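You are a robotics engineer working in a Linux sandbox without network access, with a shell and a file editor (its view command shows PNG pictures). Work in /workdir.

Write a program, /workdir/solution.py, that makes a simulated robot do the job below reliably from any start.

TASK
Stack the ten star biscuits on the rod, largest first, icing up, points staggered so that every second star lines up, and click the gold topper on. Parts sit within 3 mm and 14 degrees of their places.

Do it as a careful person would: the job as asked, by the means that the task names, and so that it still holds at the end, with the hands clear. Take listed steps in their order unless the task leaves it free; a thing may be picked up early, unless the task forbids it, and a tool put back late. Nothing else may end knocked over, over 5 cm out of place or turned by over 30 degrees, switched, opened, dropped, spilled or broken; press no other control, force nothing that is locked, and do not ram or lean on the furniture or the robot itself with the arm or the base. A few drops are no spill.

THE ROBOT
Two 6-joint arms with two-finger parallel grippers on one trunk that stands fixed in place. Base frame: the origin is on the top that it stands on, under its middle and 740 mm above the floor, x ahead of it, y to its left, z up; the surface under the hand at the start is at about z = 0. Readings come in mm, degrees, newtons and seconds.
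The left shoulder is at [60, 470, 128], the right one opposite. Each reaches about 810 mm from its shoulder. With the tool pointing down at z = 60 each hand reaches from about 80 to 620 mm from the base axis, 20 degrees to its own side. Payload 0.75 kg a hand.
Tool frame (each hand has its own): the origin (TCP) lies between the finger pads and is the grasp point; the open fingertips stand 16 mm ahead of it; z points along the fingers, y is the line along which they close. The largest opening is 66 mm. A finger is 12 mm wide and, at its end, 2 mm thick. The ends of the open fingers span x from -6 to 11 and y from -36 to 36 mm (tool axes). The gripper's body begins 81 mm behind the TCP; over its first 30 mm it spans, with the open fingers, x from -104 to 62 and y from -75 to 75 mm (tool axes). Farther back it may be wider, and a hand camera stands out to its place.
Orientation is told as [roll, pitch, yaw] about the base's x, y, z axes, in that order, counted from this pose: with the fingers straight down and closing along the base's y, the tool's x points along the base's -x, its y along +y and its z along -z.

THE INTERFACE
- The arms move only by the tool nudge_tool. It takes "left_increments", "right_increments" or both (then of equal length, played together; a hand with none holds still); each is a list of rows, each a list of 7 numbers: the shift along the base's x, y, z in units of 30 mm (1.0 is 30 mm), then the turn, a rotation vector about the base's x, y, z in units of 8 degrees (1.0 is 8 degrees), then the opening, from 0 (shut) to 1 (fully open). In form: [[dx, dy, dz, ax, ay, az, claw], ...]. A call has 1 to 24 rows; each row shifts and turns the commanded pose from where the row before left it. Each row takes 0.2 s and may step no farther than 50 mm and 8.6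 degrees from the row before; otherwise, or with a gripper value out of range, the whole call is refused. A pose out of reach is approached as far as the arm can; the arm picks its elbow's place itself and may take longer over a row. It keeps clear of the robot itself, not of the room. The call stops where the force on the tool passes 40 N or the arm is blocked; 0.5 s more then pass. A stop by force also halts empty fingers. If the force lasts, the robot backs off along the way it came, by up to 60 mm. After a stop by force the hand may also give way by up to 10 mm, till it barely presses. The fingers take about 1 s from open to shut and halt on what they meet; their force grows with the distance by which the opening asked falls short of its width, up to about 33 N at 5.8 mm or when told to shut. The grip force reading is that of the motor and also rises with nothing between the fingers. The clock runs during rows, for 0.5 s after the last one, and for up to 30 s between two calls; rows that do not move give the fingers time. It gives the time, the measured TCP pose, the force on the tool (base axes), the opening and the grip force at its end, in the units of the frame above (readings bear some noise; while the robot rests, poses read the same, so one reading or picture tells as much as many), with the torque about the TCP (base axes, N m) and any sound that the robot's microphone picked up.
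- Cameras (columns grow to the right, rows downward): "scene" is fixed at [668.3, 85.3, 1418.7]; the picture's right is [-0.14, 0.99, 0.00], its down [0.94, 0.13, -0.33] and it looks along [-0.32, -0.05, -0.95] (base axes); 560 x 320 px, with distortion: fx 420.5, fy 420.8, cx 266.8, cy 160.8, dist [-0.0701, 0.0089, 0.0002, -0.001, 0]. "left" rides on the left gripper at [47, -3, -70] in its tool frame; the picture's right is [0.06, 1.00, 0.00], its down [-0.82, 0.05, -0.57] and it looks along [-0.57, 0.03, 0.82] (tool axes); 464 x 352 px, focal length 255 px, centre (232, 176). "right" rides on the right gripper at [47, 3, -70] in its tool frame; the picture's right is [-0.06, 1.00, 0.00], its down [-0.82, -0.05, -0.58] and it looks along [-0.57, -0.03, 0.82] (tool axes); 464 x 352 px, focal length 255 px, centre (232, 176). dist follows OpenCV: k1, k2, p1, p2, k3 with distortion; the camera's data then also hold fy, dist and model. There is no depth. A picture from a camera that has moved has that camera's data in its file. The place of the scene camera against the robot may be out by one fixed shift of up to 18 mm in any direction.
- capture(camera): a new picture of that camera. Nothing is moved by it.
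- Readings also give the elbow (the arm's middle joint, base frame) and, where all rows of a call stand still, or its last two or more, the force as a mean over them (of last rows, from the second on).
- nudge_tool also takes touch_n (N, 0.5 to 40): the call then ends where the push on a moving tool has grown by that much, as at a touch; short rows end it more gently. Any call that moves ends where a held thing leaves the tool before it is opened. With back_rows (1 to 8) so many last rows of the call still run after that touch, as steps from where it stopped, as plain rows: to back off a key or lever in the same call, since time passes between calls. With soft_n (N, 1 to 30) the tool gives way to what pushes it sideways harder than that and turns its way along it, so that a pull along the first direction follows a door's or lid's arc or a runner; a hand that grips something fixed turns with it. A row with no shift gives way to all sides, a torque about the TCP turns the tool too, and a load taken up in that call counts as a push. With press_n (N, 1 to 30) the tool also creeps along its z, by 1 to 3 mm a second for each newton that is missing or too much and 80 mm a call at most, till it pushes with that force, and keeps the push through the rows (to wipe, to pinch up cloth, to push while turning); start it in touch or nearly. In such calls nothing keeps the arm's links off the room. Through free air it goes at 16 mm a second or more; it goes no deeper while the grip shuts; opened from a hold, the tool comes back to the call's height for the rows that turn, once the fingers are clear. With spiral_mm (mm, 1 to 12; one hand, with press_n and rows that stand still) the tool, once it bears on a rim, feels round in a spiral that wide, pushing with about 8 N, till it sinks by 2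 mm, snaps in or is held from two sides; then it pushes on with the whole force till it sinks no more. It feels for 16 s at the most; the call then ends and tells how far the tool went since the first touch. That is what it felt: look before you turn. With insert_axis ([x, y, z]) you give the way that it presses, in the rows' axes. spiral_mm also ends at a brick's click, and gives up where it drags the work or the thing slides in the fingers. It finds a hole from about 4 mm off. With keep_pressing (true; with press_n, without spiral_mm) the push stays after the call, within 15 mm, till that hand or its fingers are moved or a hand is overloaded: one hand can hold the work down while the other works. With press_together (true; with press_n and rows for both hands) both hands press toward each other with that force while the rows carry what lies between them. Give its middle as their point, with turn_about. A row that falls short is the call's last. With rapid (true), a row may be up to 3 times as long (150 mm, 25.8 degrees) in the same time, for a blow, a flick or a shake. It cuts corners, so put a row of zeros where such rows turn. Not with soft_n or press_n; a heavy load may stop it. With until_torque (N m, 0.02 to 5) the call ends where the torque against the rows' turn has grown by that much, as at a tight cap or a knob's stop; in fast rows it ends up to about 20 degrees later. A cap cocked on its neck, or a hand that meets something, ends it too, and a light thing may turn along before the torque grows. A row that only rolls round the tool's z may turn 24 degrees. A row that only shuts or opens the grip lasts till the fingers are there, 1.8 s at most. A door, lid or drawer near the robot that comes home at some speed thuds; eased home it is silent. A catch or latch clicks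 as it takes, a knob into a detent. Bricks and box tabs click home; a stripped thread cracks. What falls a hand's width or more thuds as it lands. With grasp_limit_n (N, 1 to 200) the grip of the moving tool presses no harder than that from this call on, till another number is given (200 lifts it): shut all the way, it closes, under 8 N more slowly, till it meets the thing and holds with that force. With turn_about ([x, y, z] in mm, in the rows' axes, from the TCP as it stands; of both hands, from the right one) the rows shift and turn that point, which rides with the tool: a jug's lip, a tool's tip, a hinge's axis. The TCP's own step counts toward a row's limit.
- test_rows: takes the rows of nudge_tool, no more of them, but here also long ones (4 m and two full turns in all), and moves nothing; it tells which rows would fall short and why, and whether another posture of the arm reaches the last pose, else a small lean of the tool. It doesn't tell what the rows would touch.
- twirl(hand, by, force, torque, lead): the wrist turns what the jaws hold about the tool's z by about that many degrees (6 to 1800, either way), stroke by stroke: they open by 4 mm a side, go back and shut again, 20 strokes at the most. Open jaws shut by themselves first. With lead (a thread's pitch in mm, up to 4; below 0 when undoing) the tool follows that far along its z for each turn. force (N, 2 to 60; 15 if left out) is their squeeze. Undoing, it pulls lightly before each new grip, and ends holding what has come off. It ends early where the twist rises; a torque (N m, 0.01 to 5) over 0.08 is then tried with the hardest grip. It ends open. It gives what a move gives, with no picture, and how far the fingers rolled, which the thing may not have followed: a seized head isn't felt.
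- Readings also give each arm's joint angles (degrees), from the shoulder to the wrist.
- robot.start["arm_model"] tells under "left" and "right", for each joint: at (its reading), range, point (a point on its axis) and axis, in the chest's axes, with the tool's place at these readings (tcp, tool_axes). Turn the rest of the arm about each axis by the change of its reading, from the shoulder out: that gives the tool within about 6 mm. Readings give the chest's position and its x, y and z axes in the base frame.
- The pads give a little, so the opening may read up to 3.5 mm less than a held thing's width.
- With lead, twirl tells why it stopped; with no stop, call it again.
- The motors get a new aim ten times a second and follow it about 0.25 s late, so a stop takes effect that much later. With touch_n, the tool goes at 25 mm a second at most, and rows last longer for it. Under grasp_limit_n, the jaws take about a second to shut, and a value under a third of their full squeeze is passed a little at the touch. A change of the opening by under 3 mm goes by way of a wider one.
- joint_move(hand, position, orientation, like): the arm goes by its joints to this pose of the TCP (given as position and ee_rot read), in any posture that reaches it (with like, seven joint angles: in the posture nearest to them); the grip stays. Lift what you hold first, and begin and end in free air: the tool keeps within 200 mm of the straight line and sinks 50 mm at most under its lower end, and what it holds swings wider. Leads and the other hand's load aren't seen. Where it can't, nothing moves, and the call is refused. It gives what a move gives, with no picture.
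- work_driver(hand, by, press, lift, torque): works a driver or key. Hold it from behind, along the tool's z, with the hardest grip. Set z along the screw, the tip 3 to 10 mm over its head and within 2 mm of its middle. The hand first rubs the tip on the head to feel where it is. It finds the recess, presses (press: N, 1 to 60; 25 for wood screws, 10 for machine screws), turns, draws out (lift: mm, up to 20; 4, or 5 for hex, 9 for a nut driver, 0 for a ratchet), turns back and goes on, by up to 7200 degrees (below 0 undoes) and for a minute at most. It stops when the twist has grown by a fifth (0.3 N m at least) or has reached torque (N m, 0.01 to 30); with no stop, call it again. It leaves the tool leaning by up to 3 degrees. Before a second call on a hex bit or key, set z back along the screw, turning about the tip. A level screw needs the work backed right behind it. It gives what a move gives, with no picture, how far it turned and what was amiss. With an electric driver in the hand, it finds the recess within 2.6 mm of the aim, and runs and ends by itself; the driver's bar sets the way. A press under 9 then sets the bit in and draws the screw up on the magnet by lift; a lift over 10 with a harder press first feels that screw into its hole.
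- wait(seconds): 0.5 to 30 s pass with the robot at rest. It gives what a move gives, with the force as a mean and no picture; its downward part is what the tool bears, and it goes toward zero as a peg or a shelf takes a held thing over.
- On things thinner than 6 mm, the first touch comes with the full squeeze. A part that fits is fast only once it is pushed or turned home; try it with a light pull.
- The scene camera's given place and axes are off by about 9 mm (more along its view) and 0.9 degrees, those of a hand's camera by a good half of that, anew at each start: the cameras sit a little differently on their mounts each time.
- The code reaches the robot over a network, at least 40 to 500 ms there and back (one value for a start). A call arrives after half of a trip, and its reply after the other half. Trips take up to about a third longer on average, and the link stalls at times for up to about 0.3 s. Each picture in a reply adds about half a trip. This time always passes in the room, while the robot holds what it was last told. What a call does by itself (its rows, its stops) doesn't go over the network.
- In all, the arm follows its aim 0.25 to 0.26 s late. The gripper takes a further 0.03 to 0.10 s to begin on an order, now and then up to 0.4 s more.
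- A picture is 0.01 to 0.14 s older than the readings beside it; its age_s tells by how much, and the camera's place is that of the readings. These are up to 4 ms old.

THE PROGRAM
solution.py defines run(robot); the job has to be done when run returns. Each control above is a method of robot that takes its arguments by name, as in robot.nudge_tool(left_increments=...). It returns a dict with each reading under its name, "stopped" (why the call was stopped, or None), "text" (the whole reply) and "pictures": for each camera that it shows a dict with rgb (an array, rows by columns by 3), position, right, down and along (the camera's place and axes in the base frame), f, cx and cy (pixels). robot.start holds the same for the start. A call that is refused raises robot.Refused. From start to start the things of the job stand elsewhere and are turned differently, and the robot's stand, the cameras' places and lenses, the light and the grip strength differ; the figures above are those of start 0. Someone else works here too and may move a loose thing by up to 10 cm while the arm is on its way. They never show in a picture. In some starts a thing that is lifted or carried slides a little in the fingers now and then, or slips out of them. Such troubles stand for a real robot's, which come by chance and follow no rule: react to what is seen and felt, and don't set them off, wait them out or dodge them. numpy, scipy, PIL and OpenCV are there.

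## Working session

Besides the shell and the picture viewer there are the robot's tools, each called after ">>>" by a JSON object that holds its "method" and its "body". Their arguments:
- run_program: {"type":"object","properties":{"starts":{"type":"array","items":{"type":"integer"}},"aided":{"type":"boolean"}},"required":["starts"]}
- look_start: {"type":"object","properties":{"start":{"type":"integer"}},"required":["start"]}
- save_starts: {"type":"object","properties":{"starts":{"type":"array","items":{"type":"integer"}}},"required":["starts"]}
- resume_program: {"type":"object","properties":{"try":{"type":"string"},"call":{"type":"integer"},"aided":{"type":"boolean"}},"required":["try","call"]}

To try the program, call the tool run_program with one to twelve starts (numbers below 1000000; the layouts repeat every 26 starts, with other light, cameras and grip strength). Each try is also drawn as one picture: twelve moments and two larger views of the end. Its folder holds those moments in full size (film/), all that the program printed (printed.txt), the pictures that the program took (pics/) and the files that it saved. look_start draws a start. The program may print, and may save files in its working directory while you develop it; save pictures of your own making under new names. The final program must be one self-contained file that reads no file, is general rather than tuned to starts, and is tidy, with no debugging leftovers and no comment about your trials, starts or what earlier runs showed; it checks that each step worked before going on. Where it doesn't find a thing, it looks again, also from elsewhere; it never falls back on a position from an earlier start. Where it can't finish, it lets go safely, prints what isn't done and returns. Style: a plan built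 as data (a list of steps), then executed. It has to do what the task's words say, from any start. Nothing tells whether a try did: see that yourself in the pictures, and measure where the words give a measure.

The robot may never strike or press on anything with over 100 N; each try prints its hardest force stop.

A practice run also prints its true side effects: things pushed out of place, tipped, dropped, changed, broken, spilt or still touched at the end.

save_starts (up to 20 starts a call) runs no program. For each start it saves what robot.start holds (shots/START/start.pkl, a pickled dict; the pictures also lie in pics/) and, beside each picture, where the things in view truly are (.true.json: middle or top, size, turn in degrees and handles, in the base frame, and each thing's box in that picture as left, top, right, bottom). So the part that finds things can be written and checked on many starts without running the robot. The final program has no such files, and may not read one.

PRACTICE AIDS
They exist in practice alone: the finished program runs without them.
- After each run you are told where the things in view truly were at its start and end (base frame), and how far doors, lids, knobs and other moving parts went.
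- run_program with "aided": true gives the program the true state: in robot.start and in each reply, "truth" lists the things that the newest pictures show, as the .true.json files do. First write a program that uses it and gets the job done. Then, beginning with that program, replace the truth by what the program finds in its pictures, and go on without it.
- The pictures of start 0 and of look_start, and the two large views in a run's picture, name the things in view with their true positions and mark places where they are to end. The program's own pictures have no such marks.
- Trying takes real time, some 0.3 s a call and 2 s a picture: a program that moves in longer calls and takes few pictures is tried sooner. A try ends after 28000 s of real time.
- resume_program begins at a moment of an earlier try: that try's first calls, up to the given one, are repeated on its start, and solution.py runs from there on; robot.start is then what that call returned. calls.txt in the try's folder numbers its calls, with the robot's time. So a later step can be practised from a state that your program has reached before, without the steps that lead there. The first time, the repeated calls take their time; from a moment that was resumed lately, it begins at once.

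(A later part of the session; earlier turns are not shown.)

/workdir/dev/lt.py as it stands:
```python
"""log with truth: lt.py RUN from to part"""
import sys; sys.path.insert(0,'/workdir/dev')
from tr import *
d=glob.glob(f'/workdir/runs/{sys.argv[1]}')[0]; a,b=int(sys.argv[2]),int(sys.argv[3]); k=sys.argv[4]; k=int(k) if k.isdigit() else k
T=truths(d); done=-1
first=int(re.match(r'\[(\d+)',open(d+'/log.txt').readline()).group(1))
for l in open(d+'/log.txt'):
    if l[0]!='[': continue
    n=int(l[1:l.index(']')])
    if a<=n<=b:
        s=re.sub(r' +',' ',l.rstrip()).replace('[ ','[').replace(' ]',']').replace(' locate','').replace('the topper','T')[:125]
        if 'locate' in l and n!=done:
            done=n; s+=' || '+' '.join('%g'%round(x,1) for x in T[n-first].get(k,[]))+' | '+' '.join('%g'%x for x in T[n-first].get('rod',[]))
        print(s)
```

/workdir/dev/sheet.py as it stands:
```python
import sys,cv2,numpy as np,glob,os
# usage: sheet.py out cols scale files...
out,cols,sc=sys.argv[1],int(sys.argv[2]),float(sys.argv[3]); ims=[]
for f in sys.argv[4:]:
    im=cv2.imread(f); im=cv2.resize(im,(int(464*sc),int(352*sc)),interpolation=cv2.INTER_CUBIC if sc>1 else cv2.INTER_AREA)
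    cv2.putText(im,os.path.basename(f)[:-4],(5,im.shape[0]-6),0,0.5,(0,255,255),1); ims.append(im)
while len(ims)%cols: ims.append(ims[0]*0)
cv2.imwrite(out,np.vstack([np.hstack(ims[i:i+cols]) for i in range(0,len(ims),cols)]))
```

```bash
cd /workdir && cat src/a_geometry.py; cat dev/off.py
```

```text
"""Stack ten star biscuits on a rod, largest first and staggered, and click the topper on.

Lengths are in mm, angles in degrees and poses are 4x4 matrices in the base frame.
"""
from collections import Counter
from contextlib import suppress
from dataclasses import dataclass
from itertools import product

import cv2
import numpy as np
from scipy import ndimage
from scipy.cluster.hierarchy import fcluster, linkage
from scipy.spatial import ConvexHull, cKDTree
from scipy.spatial.transform import Rotation

# The parts.  A star's frame sits under its hole, with x toward one of its points.
STARS = 10
THICK = 12.0
TIP_RADIUS = 61.0 - 4.4 * np.arange(STARS)
NOTCH_RADIUS = 31.8 - 2.31 * np.arange(STARS)
ICING_NOTCH = 30.14 - 2.342 * np.arange(STARS)
DISTANT_NOTCH = 30.14 - 2.31 * np.arange(STARS)    # as it looks from afar, where blur fills it in
ICING_HOLE, ICING_THICK = 5.55, 0.35
FLANK = np.radians(24.5)
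BASE_RADIUS, BASE_TOP = 70.0, 22.0
ROD_RADIUS, ROD_TOP = 4.0, 153.0
SOCKET = 9.2    # how far the topper goes down on the rod

# The hand, in its tool frame.
OPENING = 66.0
HAND_DOWN = np.diag([-1.0, 1.0, -1.0])
TIP_FRONT = np.array([-1.3, 0.0, 17.2])    # the corners of a fingertip
TIP_BACK = np.array([8.7, 0.0, 17.2])
PINCH = np.array([3.7, 0.0, 14.0])         # a held part turns round this point
JOINTS = [0, 1, 3, 4, 5, 6]


# ---------------------------------------------------------------- geometry

def spin(vector):
    """Rotation matrices for rotation vectors given in degrees."""
    return Rotation.from_rotvec(vector, degrees=True).as_matrix()


def spin_of(matrix):
    return Rotation.from_matrix(matrix).as_rotvec(degrees=True)


def pose(position=(0, 0, 0), turn=None):
    result = np.eye(4)
    result[:3, 3] = position
    if turn is not None:
        result[:3, :3] = turn
    return result


def flat_pose(x, y, z, yaw):
    return pose((x, y, z), spin([0, 0, yaw]))


def shifted(frame, shift):
    return pose(shift) @ frame


def nudged(frame, change):
    """The frame shifted by change[:3] and turned about its origin by change[3:]."""
    return pose(frame[:3, 3] + change[:3], spin(change[3:]) @ frame[:3, :3])


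def about(point, turn, shift=0):
    """A turn round a point, followed by a shift."""
    return pose(np.add(point, shift), spin(turn)) @ pose(np.negative(point))


def difference(goal, frame):
    return np.r_[goal[:3, 3] - frame[:3, 3], spin_of(goal[:3, :3] @ frame[:3, :3].T)]


def carry(frame, points):
    return np.asarray(points) @ frame[:3, :3].T + frame[:3, 3]


def hand_turn(heading, lean):
    """Fingers down, then leant toward the heading, which is also the way the camera looks."""
    return spin([0, 0, heading]) @ spin([0, -lean, 0]) @ HAND_DOWN


def direction(angle):
    return np.array([np.cos(np.radians(angle)), np.sin(np.radians(angle)), 0.0])


def bearing(vector):
    return np.degrees(np.arctan2(vector[1], vector[0]))


def wrap(angle, period=360.0):
    return (angle + period / 2) % period - period / 2


def turned(frame, angle):
    return frame @ flat_pose(0, 0, 0, angle)


def raised(frame, height):
    return shifted(frame, [0, 0, height])


def yaw_of(frame):
    return bearing(frame[:3, 0])


def levelled(frame):
    return flat_pose(*frame[:3, 3], yaw_of(frame))


def tilt_of(frame):
    return np.degrees(np.arccos(np.clip(frame[2, 2], -1, 1)))


def lean_of(held):
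    """How far the hand leans against a part that it holds."""
    return np.degrees(np.arctan2(held[2, 0], -held[2, 2]))


def grid(reaches, step):
    """Points round the origin, as far out as `reaches` along each axis."""
    return np.array(list(product(*(np.arange(-(reach // step), reach // step + 1) * step for reach in reaches))), float)


def solve(residuals, start, scales=(3.0, 1.0), rounds=5):
    """Gauss-Newton fit.  `residuals` gives (data, priors); outliers in the data count less."""
    x = np.array(start, float)
    for scale in scales:
        for _ in range(rounds):
            data, priors = residuals(x)
            values = np.r_[data, priors]
            slopes = np.array([np.concatenate(residuals(x + step)) - values
                               for step in np.eye(len(x)) * 1e-4]).T / 1e-4
            weights = np.r_[1 / (1 + (data / scale) ** 2), np.ones(len(priors))]
            normal = slopes.T @ (slopes * weights[:, None]) + 1e-6 * np.eye(len(x))
            change = np.linalg.solve(normal, slopes.T @ (weights * values))
            x -= change
            if np.abs(change).max() < 3e-3:
                break
    return x


class Chain:
    """One arm's six joints as the motors see them."""

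    def __init__(self, model, chest):
        self.zero = np.array(model["at"])[JOINTS]
        self.limits = np.array(model["range"])[JOINTS]
        self.points = np.array(model["point"])[JOINTS] + chest
        axes = np.array(model["axis"])[JOINTS]
        self.axes = axes / np.linalg.norm(axes, axis=1)[:, None]
        self.cross = np.array([np.cross(np.eye(3), axis) for axis in self.axes])
        self.tool = pose(np.array(model["tcp"]) + chest,
                         Rotation.from_matrix(np.array(model["tool_axes"]).T).as_matrix())
        self.shoulder = self.points[1]
        self.upper = np.linalg.norm(self.points[2] - self.points[1])
        self.fore = np.linalg.norm(self.points[4] - self.points[2])
        self.wrist = carry(np.linalg.inv(self.tool), self.points[4])
        self.sense = np.sign(self.axes[0, 2])

    def links(self, angles):
        """How each link has moved from the model's posture; angles may be a stack of postures."""
        change = np.radians(np.asarray(angles) - self.zero)[..., None, None]
        turns = np.eye(3) + np.sin(change) * self.cross + (1 - np.cos(change)) * (self.cross @ self.cross)
        moves = np.zeros(turns.shape[:-2] + (4, 4))
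        moves[..., :3, :3] = turns
        moves[..., :3, 3] = self.points - (turns @ self.points[..., None])[..., 0]
        moves[..., 3, 3] = 1
        for joint in range(1, 6):
            moves[..., joint, :, :] = moves[..., joint - 1, :, :] @ moves[..., joint, :, :]
        return moves

    def forward(self, angles):
        return self.links(angles)[..., 5, :, :] @ self.tool

    def pivots(self, angles):
        """Each joint's axis and a point on it, and the tool's pose."""
        moves = self.links(angles)
        axes = (moves[..., :3, :3] @ self.axes[..., None])[..., 0]
        points = (moves[..., :3, :3] @ self.points[..., None])[..., 0] + moves[..., :3, 3]
        return axes, points, moves[..., 5, :, :] @ self.tool

    def jacobian(self, angles):
        axes, points, tool = self.pivots(angles)
        return np.vstack([np.radians(np.cross(axes, tool[:3, 3] - points)).T, axes.T])

    def load(self, angles):
        """The horizontal levers, in metres, by which the hand's weight bends each joint."""
        axes, points, tool = self.pivots(angles)
        middle = (tool @ np.array([-15.0, 0.0, -100.0, 1.0]))[..., None, :3]
        return (np.cross(middle - points, [0, 0, -1e-3]) * axes).sum(-1)

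    def refine(self, goal, angles):
        for _ in range(8):
            change = np.linalg.lstsq(self.jacobian(angles), difference(goal, self.forward(angles)), rcond=1e-4)[0]
            angles = angles + change * min(1.0, 15 / (np.abs(change).max() + 1e-9))
            if np.abs(change).max() < 1e-3:
                break
        return angles

    def bends(self, wrist):
        """Azimuth, the upper arm's elevation and the elbow's bend that put the wrist there."""
        reach = wrist - self.shoulder
        span = np.linalg.norm(reach)
        elbow = np.arccos((span ** 2 - self.upper ** 2 - self.fore ** 2) / (2 * self.upper * self.fore))
        rise = np.arcsin(reach[2] / span) + np.arcsin(self.fore * np.sin(elbow) / span)
        return np.array([self.sense * bearing(reach), -np.degrees(rise), np.degrees(elbow)])

    def inverse(self, goal):
        """The elbow-up posture for a tool pose, or None where there is none with room to spare."""
        wrist = carry(goal, self.wrist)
        span = np.linalg.norm(wrist - self.shoulder)
        if not 130 < span < self.upper + self.fore - 8:
            return None
        angles = np.r_[self.zero[:3] + wrap(self.bends(wrist) - self.bends(self.points[4])), 0, 0, 0]
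        axes, _, tool = self.pivots(angles)
        basis = np.array([axes[3], axes[4], np.cross(axes[3], axes[4])])
        rest = Rotation.from_matrix(basis @ goal[:3, :3] @ tool[:3, :3].T @ basis.T)
        angles[3:] = rest.as_euler("XYX", degrees=True) * [1, 1, np.sign(axes[5] @ axes[3])]
        angles = self.refine(goal, angles)
        inside = (angles > self.limits[:, 0] + 6) & (angles < self.limits[:, 1] - 6)
        return angles if inside.all() and angles[4] > 10 and abs(angles[3]) < 100 else None
import sys,pickle; sys.path.insert(0,'/workdir/dev')
import wrap; m=wrap.build(); import numpy as np, cv2
from layouts import layout
np.set_printoptions(precision=2,suppress=True,linewidth=170)
class R: pass
def load(d):
    rep=wrap.replies(d); r=R(); r.start=rep[0][2]
    arms={s:m.Arm(r,s) for s in('left','right')}; views=[]
    for i,(name,kw,x) in enumerate(rep[1:],1):
        if name=='capture':
            if kw['camera']=='scene': continue
            a=arms[kw['camera']]; v=m.View(a,x['pictures'][a.side],a.angles); v.n=i; views.append(v)
        elif 'left_position' in x:
            for a in arms.values():
                if a.side+'_increments' in kw or name=='wait': a.read(x)
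    return r,arms,views
def draw(v,pts=(),scale=2,cols=((0,0,255),(255,0,0),(0,255,255),(255,0,255))):
    im=cv2.resize(v.rgb.astype(np.uint8)[:,:,::-1],None,fx=scale,fy=scale,interpolation=cv2.INTER_CUBIC)
    for P,c in zip(pts,cols):
        for p in np.reshape(P,(-1,2)):
            if np.isfinite(p).all() and np.abs(p).max()<3000: cv2.circle(im,(int(p[0]*scale),int(p[1]*scale)),1,c,-1)
    return im
def sheet(ims,cols,out='/workdir/tmp/a.png'):
    ims=list(ims)
    while len(ims)%cols: ims.append(ims[0]*0)
    cv2.imwrite(out,np.vstack([np.hstack(ims[i:i+cols]) for i in range(0,len(ims),cols)]))
class Lazy:
    def __init__(s): s.raw={}; s.done={}
    def __contains__(s,n): return n in s.raw
    def __iter__(s): return iter(s.raw)
    def __getitem__(s,n):
        if n not in s.done:
            a,p,q,w=s.raw[n]; v=s.done[n]=m.View(a,p,q); v.width=w
        return s.done[n]
def loadck(d,ck=99):
    """job from a checkpoint + the views of that run, with that job's calibration"""
    _,job=pickle.load(open(f'/workdir/runs/{d}/ck{ck}.pkl','rb')); rep=wrap.replies('/workdir/runs/'+d); views=Lazy()
    first=min(int(l[1:l.index(']')]) for l in open(f'/workdir/runs/{d}/log.txt') if l[0]=='[')
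    arms={a.side:a for a in job.arms}
    for i,(name,kw,x) in enumerate(rep):
        if name=='capture':
            if kw['camera']=='scene': continue
            a=arms[kw['camera']]; p=x['pictures'][a.side]; views.raw[first+i]=(a,p,a.angles,a.width)
        elif 'left_position' in x:
            for a in arms.values(): a.read(x)
    return job,views
```

```bash
cd /workdir && python dev/lt.py 059_start136 74 86 top | cut -c1-170; echo; python dev/lt.py 059_start136 98 116 top | cut -c1-170; echo;  python dev/lt.py 059_start137 132 144 top | cut -c1-170; echo; python dev/lt.py 059_start135 156 166 top | cut -c1-170
```

```text
[74] T [-36.8 160.2 11.8 18.7 -88.4 -65.5] 0.78 in hand [2.3 -3. -48.6 1.1 29.5 97.7] w 59.8 || -65 151 8 -65 97 | 251 28 77 -54 0
[75] glide z=21.8 err [-2.9 -1.5 6.7 -0.1 1.4 -1.5] F [-7.9 -0.5 25.6]
[80] centre err [0.9 1.3 8.6 -0.8 -1.4 -2.3] q [132. 25. 106. -35. 78. -3.]
[81] plunge -1.0 err [0.9 1.2 8.4 -0.8 -1.4 -2.4] F [-1.5 11.2 30.]
[82] grip 0.0 -> 39.9 0.0
[83] glide z=58.2 err [3.9 -2.5 11.4 -0.7 -2. 0.1] F [1.4 0.7 -7.7]
[84] T [-45. 168.5 65.8 35.4 -93.9 -59.9] 0.11 in hand [-22.9 -7.5 -38.7 -7.2 46.6 91.7] w 0.0 || -63 149 8 -64 97 | 251 28 77 -54 0
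[84] T [-42.8 168.5 68.6 22. -106.4 -69.1] 0.19 in hand [-25.8 -5.5 -39.2 2.7 52. 89.8] w 0.0
[84] TROUBLE T is not in the hand as it was
[85] grip 0.0 -> 0.0 23.6
[86] grip 60.0 -> 59.3 0.0

[98] T [-34.7 158.4 11.6 30.2 -85. -63.2] 0.91 in hand [27.6 2.4 -55.4 0.8 24.1 99.2] w 59.5 || -63 149 8 -64 97 | 251 28 77 -54 0
[99] glide z=38.4 err [-4.3 -0.6 0.3 -0.4 0.8 0.2] F [-9.7 -11.9 -4.2]
[100] T [-34.6 157.9 11.6 22.4 -86.9 -64.] 0.82 in hand [4.1 -2.6 -48.3 1.2 28.2 97.5] w 59.5 || -63 149 8 -64 97 | 251 28 77 -54 0
[101] glide z=22.1 err [-2. -1.2 5.5 -0.4 1.5 -1.9] F [-6.8 -1.3 20.5]
[104] centre err [1.5 1.2 7.2 -0.7 -0.8 -1.5] q [130. 26. 104. -33. 79. -5.]
[105] plunge -1.0 err [1.9 1.1 7. -0.7 -1. -1.7] F [0.6 8.9 25.7]
[106] grip 0.0 -> 0.0 21.8
[107] glide z=54.7 err [0.8 1.7 1.6 -0.5 -1. 0.4] F [2.3 2.3 -8.1]
[108] T [-34.4 156. 54. 17.1 -95.7 -70.6] 0.26 in hand [-26. -0. -43.4 8. 38.9 84.] w 0.0 || -52 146 8 -72 97 | 251 28 77 -54 0
[108] T [-26.8 151.3 17.4 6.4 -88.8 -75.5] 0.73 in hand [1.3 -7.8 -68.1 11.9 27.9 81.] w 0.0
[109] glide z=84.8 err [1.4 0. 1.3 -0. -0.1 0.3] F [0.7 1.1 -8.1]
[110] T [-27.1 151.2 18.5 9.7 -85.4 -74.4] 0.78 in hand [21.5 -19.4 -83.5 10.5 25.4 78.3] w 0.0 || -52 146 8 -72 97 | 251 28 77 -54 0
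[111] glide z=112.8 err [2.3 0.7 1.2 -0.1 -0.4 0.4] F [0.9 1.4 -8.1]
[112] T [-28.6 151.4 22.4 14.3 -80.9 -73.7] 0.81 in hand [38.1 -31. -96.3 8.7 22.7 73.2] w 0.0 || -52 146 8 -72 97 | 251 28 77 -54 0
[113] glide z=137.0 err [5.9 1.2 0.1 -0.1 -1. 0.2] F [0.2 0.1 -7.7]
[114] T [-27.1 150.9 20.2 14. -81.4 -73.] 0.73 in hand [52. -42.3 -114.8 9. 24. 74.6] w 0.0 || -52 146 8 -72 97 | 251 28 77 -54 0
[114] TROUBLE T does not come up
[115] grip 0.0 -> 0.0 21.5
[116] grip 60.0 -> 59.5 0.1

[133] T [250.2 231. 9.6 -83.9 -10. -170.5] 0.82 in hand [10.6 -0.7 -67.6 0.3 33.5 96.9] w 60.0 || 242 254 8 8 97 | 293 105 77 -4 0
[134] glide z=42.9 err [1.5 -1.2 -2.5 0. -0.3 0.5] F [-6.3 5.4 -1.6]
[135] T [249.9 231.1 8.2 -80.4 -3.6 -170.6] 0.55 in hand [-9.5 0.4 -52.2 2.4 38. 94.] w 60.0 || 242 254 8 8 97 | 293 105 77 -4 0
[136] glide z=27.7 err [-0.1 0.8 0. 0.2 -0.3 -0.5] F [-7. 2.9 0.1]
[136] centre err [-0.1 0.8 1.5 0.2 -0.3 -0.5] q [35. -2. 138. 24. 46. 114.]
[137] plunge -1.0 err [-0.2 0.7 1.6 0.3 -0.3 -0.4] F [-1. 1.1 4.]
[138] grip 0.0 -> 0.0 20.3
[139] glide z=64.2 err [-1.6 -1. 2.6 -0.2 0.6 0.2] F [0. -1.5 -9.4]
[140] T [249.9 234.1 39.5 -77.9 -12.9 -163.7] 0.35 in hand [-10.6 -1.8 -43. -8.4 41.2 95.6] w 0.0 || 231 248 8 31 97 | 293 105 77 -4 0
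[140] T [250.7 234.3 44.1 -77.1 -17.6 -158.7] 0.36 in hand [-13.5 -1.7 -39.3 -13.3 41.5 101.] w 0.0
[140] choose T left [260. 280. 0. 0. 0. -60.] lean 8 cost 0.2
[143] T [263.6 277.8 35.7 0.5 0.5 120.] 0.00 in hand [-18.6 -7.9 -45.4 -13.3 41.5 101.] w 0.0 || 231 248 8 31 97 | 293 105 77 -4 0
[143] T [270. 287.8 42.3 20.2 -7.3 106.7] 0.00 in hand [-7.6 -0.4 -48.4 3. 26.7 80.1] w 0.0
[143] TROUBLE T is not in the hand as it was
[144] grip 0.0 -> 0.0 19.9

[159] T [186.8 -265.6 -0.5 -0.2 0.2 103.5] 0.43 in hand [225.2 -132.3 -162. -12.1 -42.4 63.] w 66.1 || 196 -273 8 -140 97 | 198 -62 77 -96 0
[159] T [182.5 -256. 0.7 44.8 28. -133.8] 0.89 in hand [227.9 -122.1 -160.8 39.6 -43.5 -163.5] w 66.1
[161] T [180. -252.9 8.7 73.2 46.9 -138.9] 0.96 in hand [45.7 -6.9 -61.3 5.3 15.9 -89.6] w 59.9 || 196 -273 8 -140 97 | 198 -62 77 -96 0
[162] TROUBLE the right arm was stopped: stopped in row 12 (right hand): the force on the tool passed its limit at 52 N (the 
[163] glide z=71.9 err [-0.3 -0.3 -0.4 0.3 0.5 0.] F [-3.4 1.1 -10.2]
[164] glide z=89.4 err [-0.2 0.9 0.7 0.2 -0. -0.] F [-4.9 2.3 -6.6]
```

```bash
cd /workdir && ls runs/059_start136 runs/059_start136/film; ls runs/059_start136/pics | sed -n 55,90p | tr '\n' ' '; cat src/c_vision.py | sed -n 1,140p
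```

```text
runs/059_start136:
calls.txt
ck0.pkl
ck1.pkl
ck2.pkl
ck3.pkl
ck4.pkl
ck5.pkl
ck99.pkl
film
film.png
follow.pkl
log.txt
main_built.py
pics
printed.txt
replies.pkl
solution.py
truths.pkl

runs/059_start136/film:
00_0s.png
01_41s.png
02_67s.png
03_116s.png
04_168s.png
05_212s.png
06_300s.png
07_376s.png
08_520s.png
09_718s.png
10_799s.png
11_923s.png
066_left.json 066_left.png 068_left.json 068_left.png 073_left.json 073_left.png 080_left.json 080_left.png 082_left.json 082_left.png 084_left.json 084_left.png 088_left.json 088_left.png 090_left.json 090_left.png 102_left.json 102_left.png 111_left.json 111_left.png 113_left.json 113_left.png 115_left.json 115_left.png 119_left.json 119_left.png 121_left.json 121_left.png 130_left.json 130_left.png 133_left.json 133_left.png 135_left.json 135_left.png 137_left.json 137_left.png 

# ---------------------------------------------------------------- pictures

def camera_pose(picture):
    axes = np.array([picture["right"], picture["down"], picture["along"]]).T
    return pose(picture["position"], Rotation.from_matrix(axes).as_matrix())


def sample(image, pixels):
    """Interpolates an image at pixel positions; NaN outside it."""
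    return ndimage.map_coordinates(image, [pixels[..., 1] - 0.5, pixels[..., 0] - 0.5], order=1, cval=np.nan)


def hull_of(corners):
    return corners[cv2.convexHull(corners.astype(np.float32), returnPoints=False)[:, 0]]


def outside(pixels, corners):
    """How far pixels lie outside the convex hull of some corners; below zero within it."""
    hull = hull_of(corners)
    normals = (np.roll(hull, -1, 0) - hull)[:, ::-1] * [1, -1]
    normals /= np.linalg.norm(normals, axis=1)[:, None] + 1e-9
    return (pixels @ normals.T - (hull * normals).sum(1)).max(1)


class View:
    """A picture from a hand's camera with the posture at which it was taken."""

    def __init__(self, arm, picture, angles):
        self.arm, self.angles, self.width = arm, angles, arm.width
        self.rgb = picture["rgb"].astype(np.float32)
        self.focal, self.centre = picture["f"], np.array([picture["cx"], picture["cy"]])
        red, green, blue = np.moveaxis(self.rgb, -1, 0)
        self.vivid = green - 0.4 * red - 0.6 * blue    # near zero for wood, dough and all greys
        self.golden = np.minimum(self.vivid, 0.23 * red + 0.13 * green - 0.36 * blue)    # and for icing too
        self.warmth = (red - blue) / (red + green + blue + 20)
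        self.redness = (red - green) / (red + green + blue + 20)
        self.iced = (self.vivid > 20) & (green > red + 8)
        self.baked = (self.redness > 0.095) & (self.golden < 12)
        dark = (cv2.GaussianBlur(self.rgb.max(-1), (0, 0), 1) < 0.45 * np.percentile(self.rgb.max(-1), 80))
        labels, _ = ndimage.label(dark & (self.vivid < 12) & (np.abs(red - blue) < 25))
        self.hidden = ndimage.binary_dilation((np.bincount(labels.ravel()) > 3000)[labels] & (labels > 0),
                                              iterations=3)    # by the fingers

    @property
    def tool(self):
        return self.arm.tool(self.angles)

    @property
    def camera(self):
        return self.tool @ self.arm.mount()

    def project(self, points, camera=None):
        local = carry(np.linalg.inv(self.camera if camera is None else camera), points)
        return local[..., :2] / np.maximum(local[..., 2:], 1e-3) * self.focal + self.centre

    def hide(self, pieces, frame, margin=4):
        """Marks what some convex pieces cover as hidden too."""
        cover = np.zeros(self.hidden.shape, np.uint8)
        for piece in pieces:
            cv2.fillConvexPoly(cover, hull_of(self.project(carry(frame, piece))).astype(np.int32), 1)
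        self.hidden = self.hidden | ndimage.binary_dilation(cover, iterations=margin)

    def shows(self, pixels):
        """Which pixels lie in the picture and are not hidden."""
        return sample(self.hidden.astype(np.float32), pixels) < 0.01

    def rays(self, pixels):
        """Lines of sight in the camera's frame."""
        return np.c_[(pixels - self.centre) / self.focal, np.ones(len(pixels))]

    def cast(self, pixels, height, camera=None):
        """Where lines of sight meet a level plane, and the size of a pixel there."""
        camera = self.camera if camera is None else camera
        rays = self.rays(pixels) @ camera[:3, :3].T
        depth = (height - camera[2, 3]) / np.minimum(rays[:, 2], -1e-3)
        return camera[:3, 3] + rays * depth[:, None], np.abs(depth) / self.focal

    def normals(self, points, tangents, camera):
        along = self.project(points + 0.01 * tangents, camera) - self.project(points, camera)
        return along[:, ::-1] * [-1, 1] / (np.linalg.norm(along, axis=1)[:, None] + 1e-12)

    def contrast(self, image, points, tangents, shifts, gap, camera):
        """How much an image rises across each edge point of a model, at each of some shifts of the model."""
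        pixels, step = self.project(points + shifts[:, None], camera), gap * self.normals(points, tangents, camera)
        return np.nan_to_num(sample(image, pixels + step) - sample(image, pixels - step))

    def edges(self, image, points, tangents, reach, camera):
        """Seeks the steepest rise of an image across the projected edges of a model."""
        pixels, normals = self.project(points, camera), self.normals(points, tangents, camera)
        offsets = np.arange(-reach - 1, reach + 1.1, 0.5)
        profiles = sample(cv2.GaussianBlur(image, (0, 0), 0.7), pixels[:, None] + normals[:, None] * offsets[:, None])
        rises = np.nan_to_num(profiles[:, 3:] - profiles[:, :-3])
        best = np.clip(rises.argmax(1), 1, rises.shape[1] - 2)
        before, rise, after = (rises[np.arange(len(best)), best + step] for step in (-1, 0, 1))
        offset = offsets[best] + 0.75 + 0.25 * (after - before) / np.maximum(2 * rise - before - after, 1e-6)
        peak = (rise >= before) & (rise >= after)
        return Edges(self, pixels + normals * np.where(peak, offset, 0)[:, None], normals, rise * peak)

    def outlines(self, image, mask, least):
        """Sub-pixel outlines of the blobs in a mask, where an image falls to half, less what borders on the fingers."""
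        labels, _ = ndimage.label(mask)
        for label, box in enumerate(ndimage.find_objects(labels), 1):
            box = tuple(slice(max(side.start - 4, 0), side.stop + 4) for side in box)
            blob, values = labels[box] == label, image[box]
            core = ndimage.binary_erosion(blob).astype(np.float32)
            if blob.sum() < least or not core.any():
                continue
            weight = cv2.GaussianBlur(core, (0, 0), 4)
            level = values - cv2.GaussianBlur(values * core, (0, 0), 4) / (weight + 1e-6) / 2
            usable = ndimage.binary_dilation(blob, iterations=2) & (weight > 1e-3) & ~self.hidden[box]
            points = []
            for step, (a, b) in (((1, 0), (np.s_[:, :-1], np.s_[:, 1:])), ((0, 1), (np.s_[:-1], np.s_[1:]))):
                crossing = (level[a] * level[b] < 0) & usable[a] & usable[b]
                share = level[a][crossing] / (level[a][crossing] - level[b][crossing])
                points.append(np.argwhere(crossing)[:, ::-1] + np.outer(share, step))
            corner = np.array([box[1].start, box[0].start]) + 0.5
            yield np.vstack(points) + corner, np.argwhere(blob)[:, ::-1] + corner

    def icing(self):
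        return self.outlines(self.vivid, self.iced, 70)

    def gold(self):
        mask = ndimage.binary_opening((self.golden > np.minimum(19, 4 + 0.1 * self.rgb[..., 0])) & (self.redness > 0))
        return [(self.halfway(outline, self.golden), area) for outline, area in self.outlines(self.golden, mask, 50)]

    def dough(self):
        image, mask = self.redness - 0.03, ndimage.binary_opening(self.baked)
        return [(self.halfway(outline, image), area) for outline, area in self.outlines(image, mask, 70)]

    def halfway(self, pixels, image):
        """Moves a blob's outline to where the light is halfway between that on its two sides."""
        slopes = np.array([sample(slope, pixels) for slope in np.gradient(cv2.GaussianBlur(image, (0, 0), 1))[::-1]]).T
        outward = -slopes / (np.linalg.norm(slopes, axis=1)[:, None] + 1e-9)
        spots = pixels[:, None] + outward[:, None] * np.arange(-1.5, 3.6, 0.25)[:, None]
        light = np.stack([sample(self.rgb[..., colour], spots) for colour in range(3)], -1)
        change = light - light[:, :1]
        shares = (change * change[:, -1:]).sum(-1) / ((change[:, -1:] ** 2).sum(-1) + 1e-9)
        within = np.clip((0.7 - np.maximum.accumulate(shares, axis=1)) / 0.4, 0, 1).sum(1)
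```

```bash
cd /workdir && python dev/sheet.py tmp/a.png 2 1 runs/059_start136/pics/066_left.png runs/059_start136/pics/068_left.png runs/059_start136/pics/073_left.png runs/059_start136/pics/080_left.png
```

```text
(no output)
```

View /workdir/tmp/a.png

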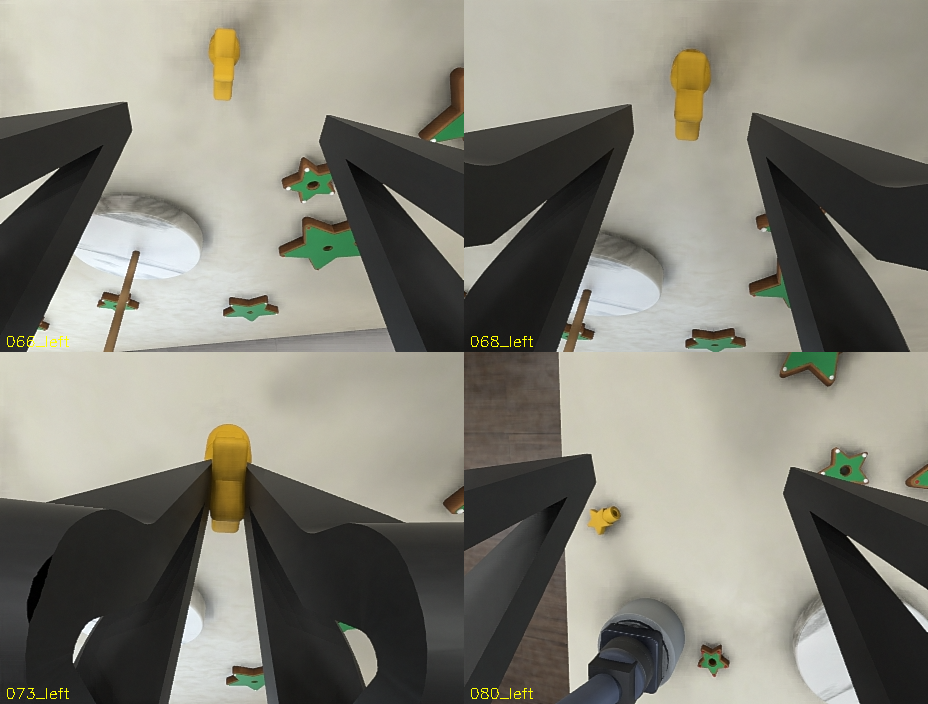

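```bash
cd /workdir && python dev/sheet.py tmp/a.png 2 1 runs/059_start136/pics/088_left.png runs/059_start136/pics/090_left.png runs/059_start136/pics/102_left.png runs/059_start136/pics/121_left.png; sed -n 76,84p runs/059_start136/calls.txt | cut -c1-200
```

```text
76 122.7 s nudge_tool
77 123.8 s nudge_tool
78 125.0 s nudge_tool
79 126.1 s nudge_tool
80 127.3 s nudge_tool
81 128.9 s nudge_tool
82 129.9 s nudge_tool
83 131.8 s nudge_tool
84 131.9 s capture
```

View /workdir/tmp/a.png

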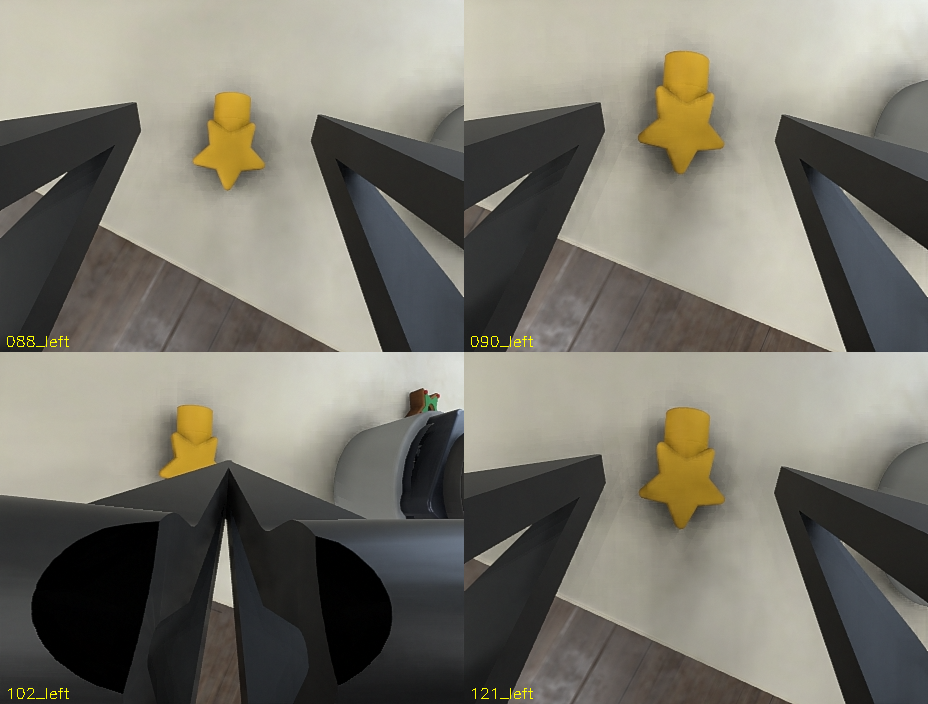

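```bash
cd /workdir && cat dev/ed.py && cp -r src tmp/src_059 && cat > tmp/e20.py <<'EOF'
import sys; sys.path.insert(0,'dev')
from ed import *
E,G='e_parts','g_job'
EOF
cat dev/final.sh; diff tmp/src_058/e_parts.py src/e_parts.py; cat tmp/ft.py
```

```text
def sub(f,a,b):
    f='/workdir/src/'+f; s=open(f).read(); assert s.count(a)==1,(f,a,s.count(a)); open(f,'w').write(s.replace(a,b))
def func(f,start,end,new):
    f='/workdir/src/'+f; s=open(f).read(); i=s.index(start); j=s.index(end,i+1) if end else len(s); open(f,'w').write(s[:i]+new+s[j:])
cd /workdir && python -c "import sys; sys.path.insert(0,'dev'); import wrap; open('solution.py','w').write(wrap.source())" && python -m py_compile solution.py && wc -l solution.py && awk 'length>125' solution.py | wc -l
120c120
<     span, opening, tight = 9.8, 40.0, False
---
>     span, tight = 9.8, False
125a126,129
>     @property
>     def opening(self):
>         return 60.0 if self.upturned else 40.0
> 
143c147,151
<         yield guesses, [3, 0.1, 3, 0.2, 8, 0.2] if from_aside else [3, 3, 3, 0.3, 0.3, 0.3], 2, 0.5
---
>         turn = 6 if self.upturned else 0.3
>         yield guesses, [3, 0.1, 3, 0.2, 8, 0.2] if from_aside else [3, 3, 3, turn, turn, turn], 2, 0.5
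>         if self.upturned:
>             yield [held @ about(self.pivot, turn, shift) for turn in grid((15, 15, 15), 15)
>                    for shift in grid((4, 4, 4), 4)], [4, 4, 4, 10, 10, 10], 4, 0.5
191,202c199,218
<     """The pose of the upright topper, or None."""
<     spots = [view.cast(area.mean(0)[None], 24.0)[0][0] for view in views for _, area in view.gold()]
<     spots = np.array([spot for spot in spots if in_reach(spot)]).reshape(-1, 3)
<     near = np.linalg.norm(spots[:, None] - spots, axis=2) < 20
<     for index in np.argsort(-near.sum(1))[:4]:
<         x, y, _ = np.median(spots[near[index]], axis=0)
<         seeing = [view for view in views if view.shows(view.project([[x, y, 0], [x, y, 46]])).all()]
<         seeing = sorted(seeing, key=lambda view: np.linalg.norm(view.camera[:3, 3] - [x, y, 0]))[:3]
<         guesses = [flat_pose(x + dx, y + dy, 0, yaw) for yaw in range(0, 180, 15)
<                    for dx in (-3, 0, 3) for dy in (-3, 0, 3)]
<         frame, share = locate(Topper(), seeing, guesses, [5, 5, 1, 0.3, 0.3, 20])
<         if share > 0.6:
---
>     """The pose of the topper, wherever and however it lies, or None."""
>     blobs = [(view, area.mean(0)[None]) for view in views for _, area in view.gold()]
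>     spots = np.array([[view.cast(pixel, height)[0][0] for view, pixel in blobs] for height in range(6, 190, 3)])
>     if len(blobs) < 3:
>         return None
>     agreement = np.exp(-(np.linalg.norm(spots[:, None] - spots[:, :, None], axis=3) / 10) ** 2)
>     for _ in range(3):
>         level, first = np.unravel_index(agreement.sum(2).argmax(), spots.shape[:2])
>         members = np.flatnonzero(agreement[level, first] > 0.1)
>         if len(members) < 3:
>             break
>         middle, agreement[:, members] = np.median(spots[level, members], axis=0), 0
>         seeing = sorted({blobs[member][0] for member in members}, key=lambda view: np.linalg.norm(view.camera[:3, 3] - middle))
>         upright = [flat_pose(*middle[:2] + shift, 0, yaw) for yaw in range(0, 180, 15) for shift in grid((3, 3), 3)]
>         frame, share = locate(Topper(), seeing[:4], upright, [5, 5, 1, 0.3, 0.3, 20])
>         if share < 0.6:
>             turns = Rotation.random(500, np.random.default_rng(len(views))).as_matrix()
>             anyhow = [pose(middle, turn) @ pose([0, 0, -21]) for turn in turns]
>             frame, share = locate(Topper(), seeing[:4], anyhow, [5, 5, 5, 20, 20, 20], 6)
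>         if share >= 0.6 and in_reach(middle):
213a230,245
> 
> 
> def find_turn(star, view, frame):
>     """The frame of a mostly hidden star, turned about its hole until its icing lies on the picture's, or None."""
>     pixels = np.argwhere(~view.hidden)[:, ::-1] + 0.5
>     drum = np.vstack([ring(TIP_RADIUS[star.k], height) for height in (0, THICK)])
>     pixels = pixels[outside(pixels, view.project(carry(frame, drum))) < 0]
>     iced, best = sample(view.iced * 1.0, pixels), (0.3, None)
>     for guess in (turned(frame, angle) for angle in range(0, 72, 2)):
>         camera = np.linalg.inv(guess) @ view.camera
>         biscuit = Solid.errors(star, view, pixels, np.linalg.inv(camera))[0] < 0
>         icing = biscuit & (icing_error(view.cast(pixels, THICK, camera)[0], star.notch) < 0)
>         contrast = np.subtract(*(iced[area].sum() / (area.sum() + 1) for area in (icing, biscuit & ~icing)))
>         if contrast > best[0]:
>             best = (contrast, guess)
>     return best[1]
"""survey topper search on recorded runs"""
import sys,time; sys.path.insert(0,'/workdir/dev')
from off import *
from tr import truths
import glob
for d in sorted(x[5:] for x in glob.glob('runs/'+sys.argv[1])):
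    job,views=loadck(d,1); T=truths('runs/'+d); n1=pickle.load(open(f'runs/{d}/ck1.pkl','rb'))[0]
    vs=[views[n] for n in views if n<=n1]; seen=[]; loc=m.locate
    def spy(*a,**kw):
        r=loc(*a,**kw); seen.append((len(a[1]),round(float(r[1]),2))); return r
    m.locate=spy; t=time.time(); f=m.find_topper(vs); m.locate=loc
    old=job.room.loose.get(job.topper)
    print(d,None if f is None else f[:3,3].round(1),old[:3,3].round(1),seen,sum(len(v.gold()) for v in vs),'%.1fs'%(time.time()-t),flush=True)
```

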